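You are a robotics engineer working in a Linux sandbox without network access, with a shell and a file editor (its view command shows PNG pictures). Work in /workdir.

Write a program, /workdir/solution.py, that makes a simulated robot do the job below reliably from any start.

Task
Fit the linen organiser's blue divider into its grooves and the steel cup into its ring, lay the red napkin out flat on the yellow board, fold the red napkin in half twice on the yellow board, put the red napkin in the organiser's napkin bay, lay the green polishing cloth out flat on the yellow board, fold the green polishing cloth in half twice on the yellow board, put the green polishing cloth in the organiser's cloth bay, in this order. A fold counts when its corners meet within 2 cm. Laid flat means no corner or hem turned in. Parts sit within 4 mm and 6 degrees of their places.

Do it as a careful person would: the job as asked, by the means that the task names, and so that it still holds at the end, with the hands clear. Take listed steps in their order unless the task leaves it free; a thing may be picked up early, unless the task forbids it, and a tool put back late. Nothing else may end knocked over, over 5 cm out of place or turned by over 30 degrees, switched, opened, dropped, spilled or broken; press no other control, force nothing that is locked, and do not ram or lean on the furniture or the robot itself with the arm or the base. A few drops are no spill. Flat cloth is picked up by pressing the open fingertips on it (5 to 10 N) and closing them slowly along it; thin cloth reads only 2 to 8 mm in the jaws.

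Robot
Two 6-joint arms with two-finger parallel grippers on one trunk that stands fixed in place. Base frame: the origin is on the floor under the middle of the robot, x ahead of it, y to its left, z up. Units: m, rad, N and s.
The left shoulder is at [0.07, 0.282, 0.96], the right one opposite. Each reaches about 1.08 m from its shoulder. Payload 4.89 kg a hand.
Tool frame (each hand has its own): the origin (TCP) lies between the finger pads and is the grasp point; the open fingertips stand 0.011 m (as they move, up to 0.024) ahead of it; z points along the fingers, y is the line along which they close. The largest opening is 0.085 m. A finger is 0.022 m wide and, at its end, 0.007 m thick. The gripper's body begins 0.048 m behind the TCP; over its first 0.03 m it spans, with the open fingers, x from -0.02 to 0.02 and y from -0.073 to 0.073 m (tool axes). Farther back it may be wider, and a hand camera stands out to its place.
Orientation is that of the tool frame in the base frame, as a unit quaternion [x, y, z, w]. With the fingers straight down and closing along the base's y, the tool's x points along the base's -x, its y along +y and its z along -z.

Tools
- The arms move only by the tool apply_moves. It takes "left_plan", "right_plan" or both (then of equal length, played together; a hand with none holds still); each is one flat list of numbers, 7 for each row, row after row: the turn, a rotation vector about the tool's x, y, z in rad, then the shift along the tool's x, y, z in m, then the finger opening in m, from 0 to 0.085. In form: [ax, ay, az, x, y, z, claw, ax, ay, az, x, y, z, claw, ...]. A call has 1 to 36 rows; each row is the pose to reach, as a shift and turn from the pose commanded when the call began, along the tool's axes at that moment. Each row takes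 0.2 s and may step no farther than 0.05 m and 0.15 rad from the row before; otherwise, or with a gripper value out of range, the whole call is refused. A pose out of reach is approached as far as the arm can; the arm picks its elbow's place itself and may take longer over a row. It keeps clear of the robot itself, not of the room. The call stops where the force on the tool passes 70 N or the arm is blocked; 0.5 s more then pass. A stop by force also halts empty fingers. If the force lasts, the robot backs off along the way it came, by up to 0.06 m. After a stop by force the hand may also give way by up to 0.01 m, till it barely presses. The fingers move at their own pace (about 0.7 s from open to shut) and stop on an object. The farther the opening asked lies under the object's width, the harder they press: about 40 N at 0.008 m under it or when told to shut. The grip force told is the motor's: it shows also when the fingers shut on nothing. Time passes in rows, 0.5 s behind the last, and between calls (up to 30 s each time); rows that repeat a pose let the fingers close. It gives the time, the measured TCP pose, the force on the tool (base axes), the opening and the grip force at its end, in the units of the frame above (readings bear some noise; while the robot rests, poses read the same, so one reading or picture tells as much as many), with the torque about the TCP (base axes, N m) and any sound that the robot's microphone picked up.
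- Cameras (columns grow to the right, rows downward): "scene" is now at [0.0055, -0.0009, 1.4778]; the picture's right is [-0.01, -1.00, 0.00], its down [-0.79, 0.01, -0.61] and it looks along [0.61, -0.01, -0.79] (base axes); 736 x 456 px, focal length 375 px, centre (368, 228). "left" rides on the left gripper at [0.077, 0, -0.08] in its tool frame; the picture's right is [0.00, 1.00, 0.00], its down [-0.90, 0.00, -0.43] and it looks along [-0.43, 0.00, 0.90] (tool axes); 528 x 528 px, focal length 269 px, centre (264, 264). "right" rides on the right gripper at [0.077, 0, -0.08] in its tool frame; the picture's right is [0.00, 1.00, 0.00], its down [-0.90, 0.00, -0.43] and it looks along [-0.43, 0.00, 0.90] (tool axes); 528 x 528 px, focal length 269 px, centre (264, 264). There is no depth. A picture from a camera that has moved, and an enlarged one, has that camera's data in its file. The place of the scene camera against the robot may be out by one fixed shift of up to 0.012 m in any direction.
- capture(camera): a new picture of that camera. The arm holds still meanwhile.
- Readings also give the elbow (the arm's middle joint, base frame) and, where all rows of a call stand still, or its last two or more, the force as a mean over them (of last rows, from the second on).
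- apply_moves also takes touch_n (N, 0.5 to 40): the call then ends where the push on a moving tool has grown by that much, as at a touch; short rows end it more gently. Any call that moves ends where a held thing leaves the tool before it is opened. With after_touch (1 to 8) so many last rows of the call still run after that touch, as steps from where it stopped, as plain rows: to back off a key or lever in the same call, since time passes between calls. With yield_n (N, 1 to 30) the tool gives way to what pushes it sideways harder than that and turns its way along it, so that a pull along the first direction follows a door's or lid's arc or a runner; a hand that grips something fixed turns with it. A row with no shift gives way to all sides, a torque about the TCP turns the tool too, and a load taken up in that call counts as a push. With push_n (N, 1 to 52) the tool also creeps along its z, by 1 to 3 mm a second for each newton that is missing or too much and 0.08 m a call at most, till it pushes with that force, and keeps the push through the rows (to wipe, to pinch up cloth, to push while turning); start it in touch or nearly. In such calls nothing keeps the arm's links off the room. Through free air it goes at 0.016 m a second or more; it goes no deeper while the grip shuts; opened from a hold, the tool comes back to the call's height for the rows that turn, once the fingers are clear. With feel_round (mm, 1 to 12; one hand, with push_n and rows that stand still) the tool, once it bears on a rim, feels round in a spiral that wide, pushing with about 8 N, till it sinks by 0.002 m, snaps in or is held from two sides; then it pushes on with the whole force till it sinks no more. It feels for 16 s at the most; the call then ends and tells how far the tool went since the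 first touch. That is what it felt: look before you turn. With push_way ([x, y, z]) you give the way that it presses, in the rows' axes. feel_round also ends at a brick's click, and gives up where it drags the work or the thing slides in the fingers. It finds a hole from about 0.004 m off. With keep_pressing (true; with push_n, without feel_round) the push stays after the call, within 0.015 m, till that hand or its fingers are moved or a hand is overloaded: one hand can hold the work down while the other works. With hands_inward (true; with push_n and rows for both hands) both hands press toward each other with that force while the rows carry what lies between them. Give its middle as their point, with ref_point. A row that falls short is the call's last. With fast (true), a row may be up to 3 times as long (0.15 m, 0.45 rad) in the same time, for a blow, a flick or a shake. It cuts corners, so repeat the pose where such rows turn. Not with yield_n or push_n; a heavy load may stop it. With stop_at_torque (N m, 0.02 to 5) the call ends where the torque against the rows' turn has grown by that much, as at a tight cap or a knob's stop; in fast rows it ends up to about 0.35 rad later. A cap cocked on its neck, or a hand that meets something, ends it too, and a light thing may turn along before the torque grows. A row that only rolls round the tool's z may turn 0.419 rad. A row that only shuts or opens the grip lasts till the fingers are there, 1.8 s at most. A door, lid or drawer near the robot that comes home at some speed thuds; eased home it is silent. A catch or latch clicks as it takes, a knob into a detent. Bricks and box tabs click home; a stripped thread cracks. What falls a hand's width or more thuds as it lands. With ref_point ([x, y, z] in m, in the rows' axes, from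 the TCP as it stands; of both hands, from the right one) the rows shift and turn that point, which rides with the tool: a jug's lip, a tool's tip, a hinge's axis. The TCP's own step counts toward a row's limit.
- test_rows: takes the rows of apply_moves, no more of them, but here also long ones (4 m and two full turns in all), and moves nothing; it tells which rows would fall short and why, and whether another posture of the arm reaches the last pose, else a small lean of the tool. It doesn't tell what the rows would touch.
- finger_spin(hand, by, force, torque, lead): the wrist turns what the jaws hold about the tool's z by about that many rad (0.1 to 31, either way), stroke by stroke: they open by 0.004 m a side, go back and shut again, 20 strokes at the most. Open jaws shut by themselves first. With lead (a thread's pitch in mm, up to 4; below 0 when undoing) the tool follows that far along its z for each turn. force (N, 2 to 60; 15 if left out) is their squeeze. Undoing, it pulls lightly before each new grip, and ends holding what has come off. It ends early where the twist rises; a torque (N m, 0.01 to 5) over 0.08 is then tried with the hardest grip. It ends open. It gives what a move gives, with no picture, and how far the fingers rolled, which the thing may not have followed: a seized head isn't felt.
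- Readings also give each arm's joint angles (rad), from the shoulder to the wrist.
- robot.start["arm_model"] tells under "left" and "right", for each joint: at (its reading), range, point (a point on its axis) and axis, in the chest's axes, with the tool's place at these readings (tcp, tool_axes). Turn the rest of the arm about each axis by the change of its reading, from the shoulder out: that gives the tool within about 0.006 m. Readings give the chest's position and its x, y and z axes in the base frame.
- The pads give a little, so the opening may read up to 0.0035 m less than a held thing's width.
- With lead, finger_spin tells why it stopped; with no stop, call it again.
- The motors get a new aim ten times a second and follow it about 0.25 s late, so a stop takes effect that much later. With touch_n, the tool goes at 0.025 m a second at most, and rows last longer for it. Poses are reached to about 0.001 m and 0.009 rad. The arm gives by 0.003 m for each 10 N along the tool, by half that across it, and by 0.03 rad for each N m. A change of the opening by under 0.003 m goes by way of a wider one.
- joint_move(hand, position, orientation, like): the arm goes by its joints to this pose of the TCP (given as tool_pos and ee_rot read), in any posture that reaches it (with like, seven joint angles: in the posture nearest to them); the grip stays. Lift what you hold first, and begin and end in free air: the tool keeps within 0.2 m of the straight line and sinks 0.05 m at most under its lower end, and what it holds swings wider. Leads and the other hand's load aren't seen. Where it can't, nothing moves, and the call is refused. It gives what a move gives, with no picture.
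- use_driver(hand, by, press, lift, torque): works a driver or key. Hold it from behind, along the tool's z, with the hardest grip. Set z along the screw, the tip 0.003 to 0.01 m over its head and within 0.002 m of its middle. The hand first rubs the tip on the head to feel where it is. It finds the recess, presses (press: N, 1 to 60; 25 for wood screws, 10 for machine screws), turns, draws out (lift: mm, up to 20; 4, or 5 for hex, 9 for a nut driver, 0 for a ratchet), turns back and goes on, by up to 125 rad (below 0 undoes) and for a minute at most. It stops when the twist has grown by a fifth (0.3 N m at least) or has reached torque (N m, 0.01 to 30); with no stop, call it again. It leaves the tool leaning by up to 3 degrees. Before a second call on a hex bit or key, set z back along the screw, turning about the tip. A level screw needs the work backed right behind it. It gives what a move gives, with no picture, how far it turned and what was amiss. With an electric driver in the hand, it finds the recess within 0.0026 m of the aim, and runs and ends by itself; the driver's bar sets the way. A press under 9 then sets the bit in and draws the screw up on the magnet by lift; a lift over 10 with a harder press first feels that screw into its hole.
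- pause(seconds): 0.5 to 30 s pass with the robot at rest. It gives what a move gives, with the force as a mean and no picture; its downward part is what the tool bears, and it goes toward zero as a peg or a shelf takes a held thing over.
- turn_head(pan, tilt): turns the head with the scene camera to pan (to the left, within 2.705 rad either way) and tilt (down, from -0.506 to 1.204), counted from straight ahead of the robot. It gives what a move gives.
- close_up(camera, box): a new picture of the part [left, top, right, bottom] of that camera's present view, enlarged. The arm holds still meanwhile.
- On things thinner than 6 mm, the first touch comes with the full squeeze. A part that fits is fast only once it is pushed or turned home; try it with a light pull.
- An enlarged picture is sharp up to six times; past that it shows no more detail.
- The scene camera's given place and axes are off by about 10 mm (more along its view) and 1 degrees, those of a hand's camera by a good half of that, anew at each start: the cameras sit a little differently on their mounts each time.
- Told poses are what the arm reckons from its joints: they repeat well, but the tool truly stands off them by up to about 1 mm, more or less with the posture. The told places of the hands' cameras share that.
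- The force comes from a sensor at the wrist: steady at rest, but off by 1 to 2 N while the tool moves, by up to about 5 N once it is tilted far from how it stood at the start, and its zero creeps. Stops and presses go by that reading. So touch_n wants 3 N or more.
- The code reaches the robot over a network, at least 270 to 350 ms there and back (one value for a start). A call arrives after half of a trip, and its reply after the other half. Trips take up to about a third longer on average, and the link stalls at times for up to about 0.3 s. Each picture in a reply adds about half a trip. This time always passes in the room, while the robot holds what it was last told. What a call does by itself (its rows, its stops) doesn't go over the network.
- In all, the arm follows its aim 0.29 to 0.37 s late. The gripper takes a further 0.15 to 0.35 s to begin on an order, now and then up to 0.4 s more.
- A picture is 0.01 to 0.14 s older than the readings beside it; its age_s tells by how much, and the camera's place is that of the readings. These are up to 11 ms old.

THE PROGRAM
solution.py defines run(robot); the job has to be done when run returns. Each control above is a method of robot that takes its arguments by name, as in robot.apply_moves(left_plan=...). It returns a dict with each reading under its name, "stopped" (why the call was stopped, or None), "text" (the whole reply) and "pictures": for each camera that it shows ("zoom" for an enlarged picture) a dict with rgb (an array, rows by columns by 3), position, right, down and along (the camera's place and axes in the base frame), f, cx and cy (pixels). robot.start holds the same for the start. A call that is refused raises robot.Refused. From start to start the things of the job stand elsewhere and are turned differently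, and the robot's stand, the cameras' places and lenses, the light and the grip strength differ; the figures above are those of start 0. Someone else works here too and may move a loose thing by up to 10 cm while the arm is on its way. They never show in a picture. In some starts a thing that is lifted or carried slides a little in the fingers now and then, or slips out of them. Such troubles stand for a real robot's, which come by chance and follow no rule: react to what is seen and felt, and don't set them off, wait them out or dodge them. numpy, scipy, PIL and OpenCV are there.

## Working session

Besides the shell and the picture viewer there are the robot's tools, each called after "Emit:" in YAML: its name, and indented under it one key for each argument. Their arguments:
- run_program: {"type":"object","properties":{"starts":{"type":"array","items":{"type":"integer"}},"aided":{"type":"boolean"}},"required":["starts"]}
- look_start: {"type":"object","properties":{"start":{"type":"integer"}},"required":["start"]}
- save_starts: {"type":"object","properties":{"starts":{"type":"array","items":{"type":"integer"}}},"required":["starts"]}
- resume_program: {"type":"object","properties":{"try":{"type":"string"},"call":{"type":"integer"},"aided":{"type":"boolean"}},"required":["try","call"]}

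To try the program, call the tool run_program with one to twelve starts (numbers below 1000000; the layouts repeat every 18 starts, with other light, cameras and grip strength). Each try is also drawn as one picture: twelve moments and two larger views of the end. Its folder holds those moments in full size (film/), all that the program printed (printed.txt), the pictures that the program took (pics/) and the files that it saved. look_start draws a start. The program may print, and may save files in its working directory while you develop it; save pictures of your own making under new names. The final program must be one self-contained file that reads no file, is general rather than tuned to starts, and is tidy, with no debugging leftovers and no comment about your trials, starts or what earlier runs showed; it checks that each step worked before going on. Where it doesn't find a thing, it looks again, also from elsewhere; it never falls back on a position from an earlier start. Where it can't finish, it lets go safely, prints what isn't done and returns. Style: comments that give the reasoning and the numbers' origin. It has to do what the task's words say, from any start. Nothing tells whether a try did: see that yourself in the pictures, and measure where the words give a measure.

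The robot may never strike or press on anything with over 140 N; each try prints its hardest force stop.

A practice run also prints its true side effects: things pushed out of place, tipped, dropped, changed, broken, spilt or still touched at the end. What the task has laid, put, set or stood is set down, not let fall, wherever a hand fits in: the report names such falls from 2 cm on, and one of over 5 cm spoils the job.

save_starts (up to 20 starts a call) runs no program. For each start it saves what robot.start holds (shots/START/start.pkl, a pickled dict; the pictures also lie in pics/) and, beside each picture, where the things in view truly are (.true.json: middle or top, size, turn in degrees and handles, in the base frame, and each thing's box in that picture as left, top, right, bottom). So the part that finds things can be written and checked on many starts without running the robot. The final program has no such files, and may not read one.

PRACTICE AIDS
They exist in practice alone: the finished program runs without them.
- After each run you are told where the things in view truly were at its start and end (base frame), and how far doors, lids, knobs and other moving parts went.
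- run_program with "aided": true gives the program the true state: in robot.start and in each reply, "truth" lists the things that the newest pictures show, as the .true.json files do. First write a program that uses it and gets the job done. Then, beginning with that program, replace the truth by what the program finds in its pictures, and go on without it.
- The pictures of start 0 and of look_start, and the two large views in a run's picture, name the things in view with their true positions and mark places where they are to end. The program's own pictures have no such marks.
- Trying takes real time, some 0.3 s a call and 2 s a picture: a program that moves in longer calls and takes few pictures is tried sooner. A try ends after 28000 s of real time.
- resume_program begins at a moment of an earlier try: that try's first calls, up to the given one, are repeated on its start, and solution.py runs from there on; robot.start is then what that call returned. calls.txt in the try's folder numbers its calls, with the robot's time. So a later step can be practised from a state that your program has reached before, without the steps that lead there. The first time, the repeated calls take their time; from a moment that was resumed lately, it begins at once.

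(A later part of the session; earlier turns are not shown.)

View /tmp/m.png

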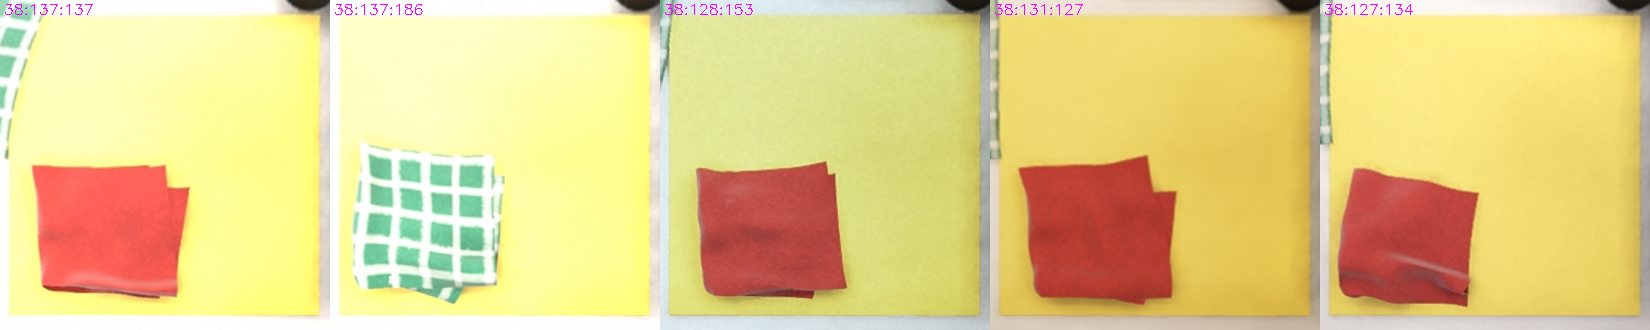

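```bash
cd /workdir; wc -l dev/src/*.py dev/*.py; cat dev/mk.sh
```

```text
    86 dev/src/a_head.py
   164 dev/src/b_motion.py
   190 dev/src/c_vision.py
   124 dev/src/d_eyes.py
   212 dev/src/e_parts.py
   233 dev/src/f_cloths.py
    50 dev/cal0.py
    40 dev/cal1.py
    47 dev/cal2.py
    16 dev/colours.py
    14 dev/crop.py
    46 dev/dbg.py
    26 dev/e1.py
    26 dev/e10.py
    12 dev/e11.py
    41 dev/e12.py
    39 dev/e2.py
    32 dev/e3.py
    36 dev/e4.py
    12 dev/e5.py
    22 dev/e6.py
    26 dev/e7.py
    43 dev/e8.py
    37 dev/e9.py
    33 dev/kin.py
   284 dev/lib0.py
   143 dev/lib1.py
    15 dev/mont.py
     9 dev/plan.py
    15 dev/pv.py
    13 dev/t1.py
    13 dev/t2.py
    31 dev/t3.py
     8 dev/tab.py
    10 dev/tv1.py
    20 dev/tv2.py
    11 dev/tv3.py
    20 dev/tv4.py
    15 dev/x0.py
    30 dev/x1.py
    12 dev/x2.py
    20 dev/x3.py
    16 dev/x4.py
    28 dev/x5.py
    20 dev/x6.py
    17 dev/x7.py
    10 dev/x8.py
  2367 total
#!/bin/bash
cd /workdir/dev; cat src/[a-x]_*.py "$@" > ../solution.py; python3 -m py_compile ../solution.py && echo ok
```

```bash
cd /workdir; cat dev/src/a_head.py dev/src/b_motion.py
```

```text
"""Stock the linen organiser: fit the divider and the cup, then fold and stow both cloths.

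All places are in the board frame. Its origin is the middle of the yellow board's top, u points to
the organiser, v runs from the napkin bay to the cloth bay, and z is up. A hand's pose is the point
where its shut fingertips meet, with the tool's axes as the columns of a matrix.
"""
import cv2
import numpy as np
from scipy.spatial.transform import Rotation

U, V, UP = np.eye(3)
LEFT, RIGHT = 'left', 'right'
HANDS = (LEFT, RIGHT)

# The things' own measures (m).
BOARD = np.array([.152, .147])      # half sizes
TABLE = -.004                       # the board is 4 mm thick
LABEL = np.array([.060, .022])      # half sizes of the label on each bay's floor
DIVIDER = np.array([.0825, .0025, .0275])   # half sizes
DIVIDER_FOOT = .002                 # its lower edge while it stands in its rest
CUP_RADIUS, CUP_HEIGHT = .025, .070
CLOTHS = {'red': .25, 'green': .26}         # both are squares
# The organiser, measured from the middle between its grooves.
FLOOR, WALL, RING_TOP = .001, .031, .024
LABELS = {'red': -.090 * V, 'green': .090 * V}
BAYS = {'red': -.087 * V, 'green': .087 * V}
RING = np.array([-.1172, .1440, 0])

# The gripper (m).
OPEN = .085
TIP = .024                          # the shut fingertips, ahead of the TCP
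CAMERA = np.array([.077, 0, -.080 - TIP])   # the hand camera, from the shut fingertips
WRIST = .266                        # the wrist, behind the shut fingertips


class Unfinished(Exception):
    """A step could not be done, in spite of its retries."""


def unit(v):
    return np.asarray(v, float) / np.linalg.norm(v)


def flat(p):
    return np.array([p[0], p[1], 0.])


def spin(axis, angle):
    return Rotation.from_rotvec(unit(axis) * angle).as_matrix()


def bearing(v):
    return float(np.arctan2(v[1], v[0]))


def wrap(angle, period=2 * np.pi):
    return (angle + period / 2) % period - period / 2


def heading(way, lean=0.):
    """Tool axes with the fingers down, closing across `way`, and the camera looking along it.

    A positive lean swings the fingers toward `way`.
    """
    x = -unit(flat(way))
    return np.column_stack([x, np.cross(-UP, x), -UP]) @ spin(-V, lean)


def ground(point):
    """The height of what lies under a point: the board or the table."""
    return 0. if (np.abs(point[:2]) < BOARD).all() else TABLE


def fit(residuals, guess, spread, gates):
    """Gauss-Newton fit that trusts `guess` within `spread` and ignores residuals over each gate."""
    guess, spread = np.array(guess, float), np.array(spread, float)
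    x = guess.copy()
    for gate in gates:
        r = residuals(x)
        slopes = np.column_stack([(residuals(x + step * 1e-3) - r) * 1e3 for step in np.diag(spread)])
        weights = np.clip(1 - (r / gate) ** 2, 0, 1) ** 2 / gate ** 2
        x = x - spread * np.linalg.solve(slopes.T @ (slopes * weights[:, None]) + np.eye(len(x)),
                                         slopes.T @ (weights * r) + (x - guess) / spread)
    return x


# ---------------------------------------------------------------- moving

class Arm:
    """One arm's kinematics in the base frame, from the model that the robot gives at the start."""

    def __init__(self, model, chest, chest_axes):
        live = [i for i, axis in enumerate(model['axis']) if np.any(axis)]
        self.rest = np.array(model['at'])[live]
        self.limits = np.array(model['range'])[live]
        self.points = np.array(model['point'])[live] @ chest_axes + chest
        self.axes = np.array([unit(model['axis'][i]) for i in live]) @ chest_axes
        self.tcp = np.array(model['tcp']) @ chest_axes + chest
        self.tool = (np.array(model['tool_axes']) @ chest_axes).T

    def forward(self, angles):
        R, shift, points, axes = np.eye(3), np.zeros(3), [], []
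        turns = Rotation.from_rotvec(self.axes * (angles - self.rest)[:, None]).as_matrix()
        for turn, point, axis in zip(turns, self.points, self.axes):
            points.append(R @ point + shift)
            axes.append(R @ axis)
            shift = shift + R @ (point - turn @ point)
            R = R @ turn
        return R @ self.tcp + shift, R @ self.tool, np.array(points), np.array(axes)

    def reaches(self, tcp, R):
        """Whether the pose has a posture with the elbow still bent and no joint at its stop."""
        angles = self.rest.copy()
        for _ in range(30):
            at, turned, points, axes = self.forward(angles)
            error = np.r_[tcp - at, Rotation.from_matrix(R @ turned.T).as_rotvec() * .3]
            if np.linalg.norm(error) < 3e-4:
                angles[5] = wrap(angles[5])
                slack = min((angles - self.limits[:, 0]).min(), (self.limits[:, 1] - angles).min())
                return angles[2] > .25 and slack > .05
            J = np.c_[np.cross(axes, at - points), axes * .3].T
            step = J.T @ np.linalg.solve(J @ J.T + 1e-4 * np.eye(6), error)
            angles += step * min(1, .5 / np.abs(step).max())
            angles[2] = max(angles[2], .02)
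        return False


class Hands:
    """Both arms, moved in the board frame. A goal is (point, axes, opening); None keeps a part."""

    PARKS = {LEFT: (np.array([-.40, .10, .19]), heading(U)), RIGHT: (np.array([.08, -.30, .19]), heading(V))}
    CLEAR = .10     # fingertips this high pass over everything on the work table

    def __init__(self, robot):
        self.robot = robot
        self.last = dict(robot.start)
        self.origin, self.axes = np.zeros(3), np.eye(3)
        chest = np.array(self.last['chest position']), np.array(self.last['chest axes'])
        self.arms = {hand: Arm(self.last['arm_model'][hand], *chest) for hand in HANDS}
        self.claw = {hand: min(OPEN, self.gap(hand)) for hand in HANDS}

    def call(self, control, **arguments):
        reply = getattr(self.robot, control)(**arguments)
        self.last.update(reply)
        return reply

    def local(self, point):
        return (np.array(point) - self.origin) @ self.axes

    def rot(self, hand):
        return self.axes.T @ Rotation.from_quat(self.last[hand + '_ee_rot']).as_matrix()

    def pos(self, hand):
        return self.local(self.last[hand + '_tool_pos']) + self.rot(hand)[:, 2] * TIP

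    def gap(self, hand):
        return self.last[hand + '_finger_gap']

    def force(self, hand):
        return np.array(self.last[hand + '_ft_force']) @ self.axes

    def reaches(self, hand, point, R):
        return self.arms[hand].reaches(self.origin + self.axes @ (point - R[:, 2] * TIP), self.axes @ R)

    def outward(self, hand, point):
        """The level way from the arm's first joint to the point."""
        return flat(point - self.local(self.arms[hand].points[0]))

    def down(self, hand):
        """Straight down, in the hand's axes."""
        return [float(x) for x in -self.rot(hand)[2]]

    def play(self, paths, **options):
        """Run each hand's list of goals as rows. Returns why it stopped early, or None."""
        count = max(map(len, paths.values()))
        for first in range(0, count, 36):
            plans = {}
            for hand, path in paths.items():
                R0 = self.rot(hand)
                tcp = self.pos(hand) - R0[:, 2] * TIP
                rows = []
                for point, R, claw in (path + path[-1:] * (count - len(path)))[first:first + 36]:
                    rows += [*Rotation.from_matrix(R0.T @ R).as_rotvec(), *(point - R[:, 2] * TIP - tcp) @ R0, claw]
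                    self.claw[hand] = claw
                plans[hand + '_plan'] = [float(x) for x in rows]
            stopped = self.call('apply_moves', **plans, **options)['stopped']
            if stopped:
                return stopped
        return None

    def split(self, hand, point, R):
        """The tool's axes as a heading angle and a tilt vector.

        The wrist cannot roll through the heading that faces the arm's own base, so the angle is
        counted from the opposite one. The wrist stands 0.127 m beside the plane of the arm.
        """
        hinge = np.cross(-UP, R[:, 2])
        sine = np.linalg.norm(hinge)
        tilt = hinge / max(sine, 1e-9) * np.arctan2(sine, -R[2, 2])
        way = -(Rotation.from_rotvec(-tilt).as_matrix() @ R)[:, 0]
        out = self.outward(hand, point - R[:, 2] * WRIST)
        middle = bearing(out) + (1 if hand == LEFT else -1) * np.arcsin(.127 / np.linalg.norm(out))
        return np.r_[middle + wrap(bearing(way) - middle), tilt]

    def go(self, goals, step=.04, turn=.13, hold=0, **options):
        """Move the hands together along straight lines through their goals, then hold for some rows."""
        goals = {hand: goal if isinstance(goal, list) else [goal] for hand, goal in goals.items()}
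        paths = {hand: [(self.pos(hand), self.rot(hand), self.claw[hand])] for hand in goals}
        for leg in range(max(map(len, goals.values()))):
            legs, rows = {}, 1
            for hand, goal in goals.items():
                a = paths[hand][-1]
                b = [old if new is None else new for old, new in zip(a, goal[min(leg, len(goal) - 1)])]
                start = self.split(hand, *a[:2])
                change = self.split(hand, *b[:2]) - start
                angle = np.linalg.norm(change)
                rows = max(rows, (np.linalg.norm(b[0] - a[0]) + TIP * angle) / step, angle / turn)
                legs[hand] = a[0], b[0] - a[0], start, change, b[2]
            rows = int(np.ceil(rows))
            for hand, (point, shift, start, change, claw) in legs.items():
                for part in np.arange(1, rows + 1) / rows:
                    angle, *tilt = start + change * part
                    R = Rotation.from_rotvec(tilt).as_matrix() @ heading([np.cos(angle), np.sin(angle)])
                    paths[hand].append((point + shift * part, R, claw))
        return self.play({hand: path[1:] + path[-1:] * hold for hand, path in paths.items()}, **options)

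    def travel(self, goals, hold=1):
        """Go up, across and down to each hand's goal."""
        def raised(point):
            return flat(point) + UP * max(point[2], self.CLEAR)
        stopped = self.go({hand: [(raised(self.pos(hand)), None, None), (raised(point), R, claw), (point, R, claw)]
                           for hand, (point, R, claw) in goals.items()}, step=.045, hold=hold)
        if stopped and 'left the tool' not in stopped:
            raise Unfinished('an arm was stopped on its way: ' + stopped)

    def park(self, *hands):
        away = [hand for hand in hands if np.linalg.norm(self.pos(hand) - self.PARKS[hand][0]) > .02]
        if away:
            self.travel({hand: (*self.PARKS[hand], OPEN) for hand in away}, hold=0)

    def grip(self, claw, *hands):
        self.claw.update({hand: claw for hand in hands})
        self.call('apply_moves', **{hand + '_plan': [0.] * 6 + [float(claw)] for hand in hands})

    def press(self, hand, force, rows, **options):
        """Creep straight down until the hand pushes with this force."""
        return self.play({hand: [(self.pos(hand), self.rot(hand), self.claw[hand])] * rows},
                         push_n=force, push_way=self.down(hand), **options)
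```

```bash
cd /workdir; cat dev/src/f_cloths.py; cat dev/x0.py dev/dbg.py dev/t3.py
```

```text
# ---------------------------------------------------------------- the cloths

def corners_of(outline):
    """The outline's corners, by their (u, v) sides: (-, -), (+, -), (+, +), (-, +)."""
    turn = spin(UP, wrap(rectangle(outline)[1], np.pi / 2))
    return np.array([outline[(outline @ turn @ way).argmax()] for way in (-U - V, U - V, U + V, V - U)])


def short(claw):
    """How far the fingertips stand behind their shut place at this opening."""
    return TIP - np.interp(claw, (0, .02, .04, .06, OPEN), (TIP, .0237, .0222, .0185, .011))


def standing(point, R, claw):
    """The pose that stands the lowest edges of the fingertips on a point."""
    return point + R[:, 2] * short(claw) + UP * .009 * abs(R[2, 0])


class Cloths:
    """Lays out, folds and stows the cloths. A spot is a hand's (point on the cloth, axes)."""

    PINCH, HOLD = 7, 5      # N: to gather the cloth up, and to slide or spread it

    def __init__(self, hands, eyes):
        self.hands, self.eyes = hands, eyes

    def find(self, colour, first=RIGHT):
        """The cloth's outline. The right camera sees all of the board, the left one the table before it."""
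        stations = {RIGHT: ((0, -.08, .34), V), LEFT: ((-.30, .03, .33), U)}
        for hand in sorted(HANDS, key=lambda hand: hand != first):
            self.hands.park(*set(HANDS) - {hand})
            outline = self.eyes.look(hand, *stations[hand]).cloth(colour)
            if outline is not None:
                return outline
        raise Unfinished(f'the {colour} cloth was not found')

    def alight(self, spots, claw):
        """Bring the open fingertips to 3 mm over their spots. Two hands come in from the outside."""
        middle = np.mean([point for point, _ in spots.values()], 0)
        self.hands.park(*set(HANDS) - set(spots))
        poses = {hand: (standing(point, R, claw), R) for hand, (point, R) in spots.items()}
        self.hands.travel({hand: (point + UP * .08 + np.clip(spots[hand][0] - middle, -.04, .04) * 1.5, R, claw)
                           for hand, (point, R) in poses.items()}, hold=0)
        self.hands.go({hand: [(point + UP * height, R, claw) for height in (.035, .02, .01, .003)]
                       for hand, (point, R) in poses.items()}, hold=1)

    def pushing(self, hands):
        """Straight down for one hand; two hands each push along their own fingers."""
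        return {'push_way': self.hands.down(*hands)} if len(hands) == 1 else {}

    def sweep(self, pressing, first, last, force, still=0 * U):
        """Press the fingertips on the cloth and move them along it, 4 mm a row.

        With `still`, the hand moves so that the finger on that side stays where it is.
        """
        claws = np.r_[[first] * 3, np.linspace(first, last, int(abs(last - first) / .004) + 1), [last] * 3]
        paths = {}
        for hand in pressing:
            point, R = self.hands.pos(hand), self.hands.rot(hand)
            # The fingers are a row late. A row without any shift would wait for them, hence the 0.4 mm.
            paths[hand] = [(point + R[:, 2] * (short(late) - short(first)) + still * (first - late) / 2
                            + R[:, 0] * .0004 * (row % 2), R, claw)
                           for row, (late, claw) in enumerate(zip(np.r_[first, claws], claws))]
        self.hands.play(paths, push_n=force, **self.pushing(pressing))

    def pinch(self, spots, claw, force=PINCH):
        """Gather up a ridge at each spot. True if each hand holds one; else they are smoothed out again."""
        hands = self.hands
        self.alight(spots, claw)
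        self.sweep(spots, claw, 0, force)
        hands.grip(0, *spots)
        if all(hands.gap(hand) > .0008 for hand in spots):
            return True
        self.sweep(spots, 0, claw, self.PINCH)
        self.rise(*spots)
        return False

    def rise(self, *raised):
        self.hands.go({hand: (self.hands.pos(hand) + UP * .05, None, None) for hand in raised}, step=.025)

    def slide(self, moves):
        """Keep pressing, and draw the cloth along. Each hand's move is (its end place, its turn)."""
        hands, paths = self.hands, {}
        rows = max(max(np.linalg.norm(flat(end - hands.pos(hand))) / .012, abs(angle) / .05)
                   for hand, (end, angle) in moves.items())
        for hand, (end, angle) in moves.items():
            start, R = hands.pos(hand), hands.rot(hand)
            paths[hand] = [(start + flat(end - start) * part, spin(UP, angle * part) @ R, hands.claw[hand])
                           for part in np.r_[[0] * 3, np.linspace(0, 1, int(rows) + 3), 1]]
        hands.play(paths, push_n=self.HOLD)
        self.rise(*moves)

    def lift_hem(self, points):
        """Take the leading hem over the board's edge, where it would jam, by a ridge right behind it."""
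        hands, claw, roll = self.hands, .05, .6
        lean = .25 if len(points) == 2 and points[1][1] - points[0][1] < .14 else 0
        spots = {hand: (point - U * claw / 2, heading(way, lean))
                 for hand, way, point in zip((RIGHT, LEFT), (V, -V), points)}
        if not self.pinch(spots, claw):
            return
        starts = {hand: (hands.pos(hand), hands.rot(hand)) for hand in spots}
        ahead = -BOARD[0] + .035 - min(point[0] for point, _ in starts.values())
        # The hem hangs out under the fingertips; rolled forward, they lay it down ahead of them.
        hands.go({hand: [(point + U * x + UP * z, spin(-V, roll * part) @ R, None) for x, z, part in
                         ((0, .02, .5), (ahead + .006, .022, 1), (ahead, .009, 1), (ahead, .006, 0))]
                  for hand, (point, R) in starts.items()}, step=.01)
        self.sweep(spots, 0, claw, self.PINCH, -U)
        self.rise(*spots)

    def hem_behind_edge(self, outline):
        """One or two places for the forward finger, at the ends of the stretch of hem that isn't on the board."""
        points, contour = [], np.float32(outline[:, :2])
        for v in np.arange(-BOARD[1] + .012, BOARD[1] - .01, .005):
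            near = outline[np.abs(outline[:, 1] - v) < .002]
            if len(near) and near[:, 0].max() < -BOARD[0] + .016:
                u = min(near[:, 0].max() - .011, -BOARD[0] - .015)
                if all(cv2.pointPolygonTest(contour, (u - back, v), True) > .018 for back in (.02, .055)):
                    points.append(np.array([u, v, TABLE]))
        if len(points) > 15:
            return [points[0], points[-1]]
        return points[len(points) // 2:][:1] if len(points) > 2 else []

    def stretch(self, corners, size):
        """Draw the two hems apart that lie too near each other."""
        sides = np.linalg.norm(np.roll(corners, -1, 0) - corners, axis=1)
        first = int(sides.argmin()) % 2
        way = unit(corners[first + 1] - corners[first] + corners[first + 2] - corners[first - 1])
        spots, moves = {}, {}
        for hem in (corners[[first, first - 1]], corners[[first + 1, first + 2]]):
            out = way * np.sign(way @ (hem.mean(0) - corners.mean(0)))
            hand = LEFT if out @ (V - U) > 0 else RIGHT
            angle = wrap(bearing(way) + np.pi / 2 - bearing(hem[1] - hem[0]), np.pi)
            spots[hand] = hem.mean(0) - out * .02, spin(UP, -angle) @ heading(-out)
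            moves[hand] = corners.mean(0) + out * (size / 2 - .018), angle
        self.alight(spots, OPEN)
        self.slide(moves)

    def lay_out(self, colour):
        """Draw the cloth to the middle of the board by its leading hem. Returns its corners.

        Sliding keeps it flat, and the side that trails is pulled straight.
        """
        size, claw, hand = CLOTHS[colour], .07, LEFT
        for _ in range(10):
            outline = self.find(colour, hand)
            corners = corners_of(outline)
            whole = outline[:, 0].min() > -.2
            along = unit(corners[2] - corners[1] + (corners[3] - corners[0]) * whole)
            angle = np.pi / 2 - bearing(along)
            turn = spin(UP, angle)
            # The other corners may hang over the table's edges.
            middle = corners.mean(0) if whole else corners[2] - turn.T @ (U + V) * size / 2
            hand = RIGHT
            if whole:
                sides = np.linalg.norm(np.roll(corners, -1, 0) - corners, axis=1)
                if np.abs(middle).max() > .008 or abs(angle) > .06:
                    way = max((U, -U, V, -V), key=lambda way: -way @ middle)
                    point = middle + turn.T @ way * (size / 2 - .025)
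                    pulling = LEFT if way @ (V - U) > 0 else RIGHT
                    self.alight({pulling: (point, turn.T @ heading(U if way[0] else V))}, claw)
                    self.slide({pulling: (turn @ (point - middle), angle)})
                elif sides.min() < size - .012:
                    self.stretch(corners, size)
                else:
                    return corners
            elif middle[1] > .03:
                # First sideways, to pass the divider's rest. Both fingers stay behind the board's edge.
                hand, point = LEFT, middle - along * (size / 2 - .025)
                self.alight({hand: (point + UP * TABLE, turn.T @ heading(-V))}, claw)
                self.slide({hand: (turn @ (point - middle) + U * middle[0], angle)})
            elif self.hem_behind_edge(outline):
                self.lift_hem(self.hem_behind_edge(outline))
            else:
                # The green cloth may hide the red one's corner, so that is drawn out before aiming by it.
                hidden = colour == 'red' and corners[2][0] < -.08
                point = (corners[1] + corners[2]) / 2 if hidden else corners[2] - along * size / 2
                v = max(point[1], -BOARD[1] + .019 + claw / 2)
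                front = min(outline[np.abs(outline[:, 1] - v - side) < .004, 0].max() for side in (-claw / 2, claw / 2))
                point = np.array([max(front - .02, -BOARD[0] + .012), v, 0])
                self.alight({hand: (point, heading(U))}, claw)
                self.slide({hand: (point + U * .1, 0) if hidden else (turn @ (point - middle), angle)})
        raise Unfinished(f'the {colour} cloth would not lie flat on the board')

    def fold(self, spots, claw, force, half, trail):
        """Lift the cloth by its middle line and lay it down with both halves trailing toward `trail`."""
        hands = self.hands
        if not self.pinch(spots, claw, force):
            return False
        ridge, roll = claw / 2, .6
        hang, starts = half - ridge, {hand: (hands.pos(hand), hands.rot(hand)) for hand in spots}
        end = -hang - .005

        def through(stops, step, hold=0):
            return hands.go({hand: [(point + trail * x + UP * z, spin(np.cross(-UP, trail), roll * part) @ R, None)
                                    for x, z, part in stops] for hand, (point, R) in starts.items()}, step=step, hold=hold)
        through([(0, hang + .02, 0), (end + hang + .05, hang + .02, 0)], .015, 2)
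        through([(end + hang + .04, hang - .004, 0), (end + hang + .01, hang - .012, .3),
                 (end + hang * .55, hang * .5, .7), (end, .015, 1)], .012)
        hands.grip(.03, *spots)
        through([(end - ridge - .02, .024, 1), (end - ridge - .04, .07, 1)], .01)
        return True

    def fold_once(self, colour, corners):
        ends = (corners[0] + corners[3]) / 2, (corners[1] + corners[2]) / 2
        line = unit(ends[1] - ends[0])
        spots = {LEFT: (ends[0] + line * .015, heading(line)), RIGHT: (ends[1] - line * .015, heading(-line))}
        self.fold(spots, .05, self.PINCH, CLOTHS[colour] / 2, np.cross(UP, line))
        return corners_of(self.find(colour))

    def fold_again(self, colour, corners):
        ends = (corners[0] + corners[1]) / 2, (corners[2] + corners[3]) / 2
        line = np.cross(UP, unit(corners[1] + corners[2] - corners[0] - corners[3]))
        spots = {LEFT: (ends[1] - line * .03 + UP * .002, heading(-line, .28)),
                 RIGHT: (ends[1] - line * .094 + UP * .002, heading(line, .28))}
        self.fold(spots, .06, 10, CLOTHS[colour] / 2, np.cross(line, UP))
        return corners_of(self.find(colour))

    def stow(self, colour, corners):
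        hands, eyes = self.hands, self.eyes
        bay = eyes.in_organiser(BAYS[colour] + V * .012) + UP * (FLOOR + .004)
        way = unit(corners[0] + corners[1] - corners[2] - corners[3])
        for lean in (0, -.15, -.3, -.45, -.6):
            R = spin(UP, eyes.organiser[2]) @ heading(-V, lean)
            if all(hands.reaches(RIGHT, standing(bay, R, OPEN) + UP * rise, R) for rise in (0, .09)):
                break
        self.pinch({RIGHT: (corners.mean(0) - way * .012 + UP * .004, heading(way, lean))}, OPEN, 8)
        hands.go({RIGHT: (hands.pos(RIGHT) + UP * .09, None, None)}, step=.015)
        hands.go({RIGHT: (bay + UP * .09, R, None)}, step=.025, hold=3)
        hands.go({RIGHT: (standing(bay, R, 0) + UP * .003, None, None)}, step=.01)
        self.sweep([RIGHT], 0, OPEN, 8)
        self.rise(RIGHT)
        return eyes.look(RIGHT, bay + UP * .27 - V * .12, V).cloth(colour, bay[:2] - .1, bay[:2] + .1)

def tc(tag):
    t = D['truth'].get(NAME[0]); h = D['hands']; c = h.local(t['own_corners']); m = max(np.linalg.norm(a - b) for a in c for b in c)
    log(' ', tag, *['%d,%d,%d' % tuple((x * 1000).round()) for x in c], 'top %d' % round((t['top_z'] - h.origin[2]) * 1000), 'spread %d' % (m * 1000), *['%s %.1f' % (k[0], h.gap(k) * 1000) for k in HANDS if h.gap(k) < .02])
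NAME = [RED_]
def setup(robot, colour='red'):
    hands = Hands(robot); eyes = Eyes(hands); load_state(eyes); D['hands'] = hands; NAME[0] = RED_ if colour == 'red' else GREEN_
    for k in HANDS:
        if hands.gap(k) < .015: hands.claw[k] = 0.
    return hands, eyes, Cloths(hands, eyes)
def cs(): return D['hands'].local(D['truth'][NAME[0]]['own_corners'])
def sides(tag):
    c = cs(); h = D['hands']; d = lambda i, j: round(1000 * np.linalg.norm(c[i] - c[j]))
    log('  ', tag, 'u', d(0, 1), d(2, 3), 'v', d(0, 3), d(1, 2), 'top %d' % round((D['truth'][NAME[0]]['top_z'] - h.origin[2]) * 1000), *['%.1f/%.0fN' % (h.gap(k) * 1000, h.last[k + '_finger_force']) for k in HANDS if h.gap(k) < .02])
def zoom(hands, cam, box):
    p = hands.call('close_up', camera=cam, box=box)['pictures']; p = p.get('zoom') or p[cam]; cv2.imwrite('z%03d.png' % D['n'], p['rgb'][..., ::-1])
# ---- dev hooks
import os, re, pickle, functools, traceback, builtins
np.set_printoptions(precision=1, suppress=True, linewidth=200)
_log = open('log.txt', 'a'); D = {'truth': {}, 'n': 0, 'depth': 0}
def log(*a): _log.write(' '.join(str(x) for x in a) + '\n'); _log.flush()
def print(*a): log('PRINT', *a); builtins.print(*a)
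def start_no(): return int(re.search(r'start(\d+)', os.getcwd()).group(1))
def next_variant():
    q = open('/workdir/dev/queue').read().split(); open('/workdir/dev/queue', 'w').write(' '.join(q[1:])); log('VARIANT', q[0]); return q[0]
def fmt(x):
    if isinstance(x, np.ndarray): return '[' + ','.join('%.1f' % (1000 * v) for v in x.ravel()) + ']' if x.size <= 12 and x.shape != (3, 3) else '.'
    if isinstance(x, (float, np.floating)): return '%.4g' % x
    if isinstance(x, (tuple, list)): return '(' + ' '.join(fmt(v) for v in x) + ')' if len(x) < 9 else '..'
    if isinstance(x, dict): return '{' + ' '.join(f'{k}:{fmt(v)}' for k, v in x.items()) + '}'
    if isinstance(x, (str, int, bool, np.bool_)) or x is None: return str(x)
    return '.'
def trace(cls, *names):
    for name in names:
        f = getattr(cls, name) if cls else globals()[name]
        def w(*a, f=f, name=name, **k):
            r = f(*a, **k); log('%4.0f c%d' % (D['hands'].last['clock'], D['n']), name, *[s for s in map(fmt, a) if s != '.'], '->', fmt(r)); return r
        setattr(cls, name, w) if cls else globals().__setitem__(name, w)
_call = Hands.call
def call(self, control, **a):
    D['hands'] = self; rep = _call(self, control, **a); D['n'] += 1
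    for t in rep.get('truth') or []: D['truth'][t['name']] = t
    for l in rep.get('text', '').split('\n'):
        if l and not l.startswith(('clock', 'left_', 'right_', 'chest', 'head pan', 'left joints allow', 'right joints allow')) and 'picture' not in l[:40] and l != 'taken' and 'cx and cy' not in l: log('     c%d TEXT' % D['n'], l[:170])
    return rep
Hands.call = call
_snap = Eyes.snap
def snap(self, camera):
    v = _snap(self, camera); D['eyes'] = self
    pickle.dump((v.__dict__, dict(D['truth']), self.hands.origin, self.hands.axes), open('v%03d.pkl' % D['n'], 'wb')); return v
Eyes.snap = snap
def true(name):
    t = D['truth'].get(name); h = D['hands']
    if t: log('     TRUE', name, fmt(h.local(t.get('centre') or t['top'])), 'yaw %.1f' % np.degrees(wrap(np.radians(t['yaw']) - bearing(h.axes[:, 0]), np.pi)), 'tilt', t.get('tilt'))
def save_state(eyes): pickle.dump((eyes.hands.origin, eyes.hands.axes, eyes.mounts, eyes.organiser), open(f'/workdir/dev/state/{start_no()}.pkl', 'wb'))
def load_state(eyes): eyes.hands.origin, eyes.hands.axes, eyes.mounts, eyes.organiser = pickle.load(open(f'/workdir/dev/state/{start_no()}.pkl', 'rb'))
RED_, GREEN_ = 'red napkin', 'green polishing cloth'
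def tcloth(name, tag=''):
    t = D['truth'].get(name); h = D['hands']
    if not t: return
    c = h.local(t['own_corners']); d = lambda i, j: round(1000 * np.linalg.norm(c[i] - c[j]))
    log('     TRUE', tag, name[:3], *['%d,%d,%d' % tuple((x * 1000).round()) for x in c], 'top', round((t['top_z'] - h.origin[2]) * 1000), 'open', t['lies_open'], '| 01,23:', d(0, 1), d(2, 3), '03,12:', d(0, 3), d(1, 2), '02,13:', d(0, 2), d(1, 3))
trace(Parts, 'take', 'insert', 'put_back', 'find_cup', 'free_cup')
trace(Cloths, 'lift_hem', 'slide', 'stretch')
_pinch = Cloths.pinch
def pinch(self, spots, claw, *a):
    r = _pinch(self, spots, claw, *a); log('%4.0f c%d' % (self.hands.last['clock'], D['n']), 'pinch', r, *[f'{h[0]} {self.hands.gap(h)*1000:.1f}' for h in spots]); return r
Cloths.pinch = pinch
_find = Cloths.find
def find(self, colour, *a):
    o = _find(self, colour, *a); log('%4.0f c%d' % (self.hands.last['clock'], D['n']), 'seen', *['%d,%d' % tuple((x[:2] * 1000).round()) for x in corners_of(o)]); tcloth(RED_ if colour == 'red' else GREEN_); return o
Cloths.find = find
def result(name, tag):
    t = D['truth'].get(name); h = D['hands']
    if not t: return
    c = h.local(t['own_corners']); d = lambda i, j: round(1000 * np.linalg.norm(c[i] - c[j]))
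    if tag == 'flat': r = min(d(i, (i + 1) % 4) for i in range(4)), min(d(0, 2), d(1, 3))
    elif tag == 'f1': r = d(0, 3), d(1, 2)
    else: r = max(d(i, j) for i in range(4) for j in range(4)), ' '.join('%d,%d' % tuple(((x - c.mean(0))[:2] * 1000).round()) for x in c)
    log('RES', name[:3], tag, 'c%d' % D['n'], *r, 'top', round((t['top_z'] - h.origin[2]) * 1000))
def run(robot):
    hands = Hands(robot); eyes = Eyes(hands); parts = Parts(hands, eyes); cloths = Cloths(hands, eyes)
    try:
        eyes.survey(); save_state(eyes)
        parts.fit_divider(); true('divider')
        parts.fit_cup(); true('straw cup'); save_state(eyes)
        for colour, name in (('red', RED_), ('green', GREEN_)):
            corners = cloths.lay_out(colour); result(name, 'flat')
            corners = cloths.fold_once(colour, corners); result(name, 'f1')
            corners = cloths.fold_again(colour, corners); result(name, 'f2')
            cloths.stow(colour, corners); result(name, 'bay')
        hands.park(*HANDS)
    except Exception: log('RES', traceback.format_exc()[-300:])
```

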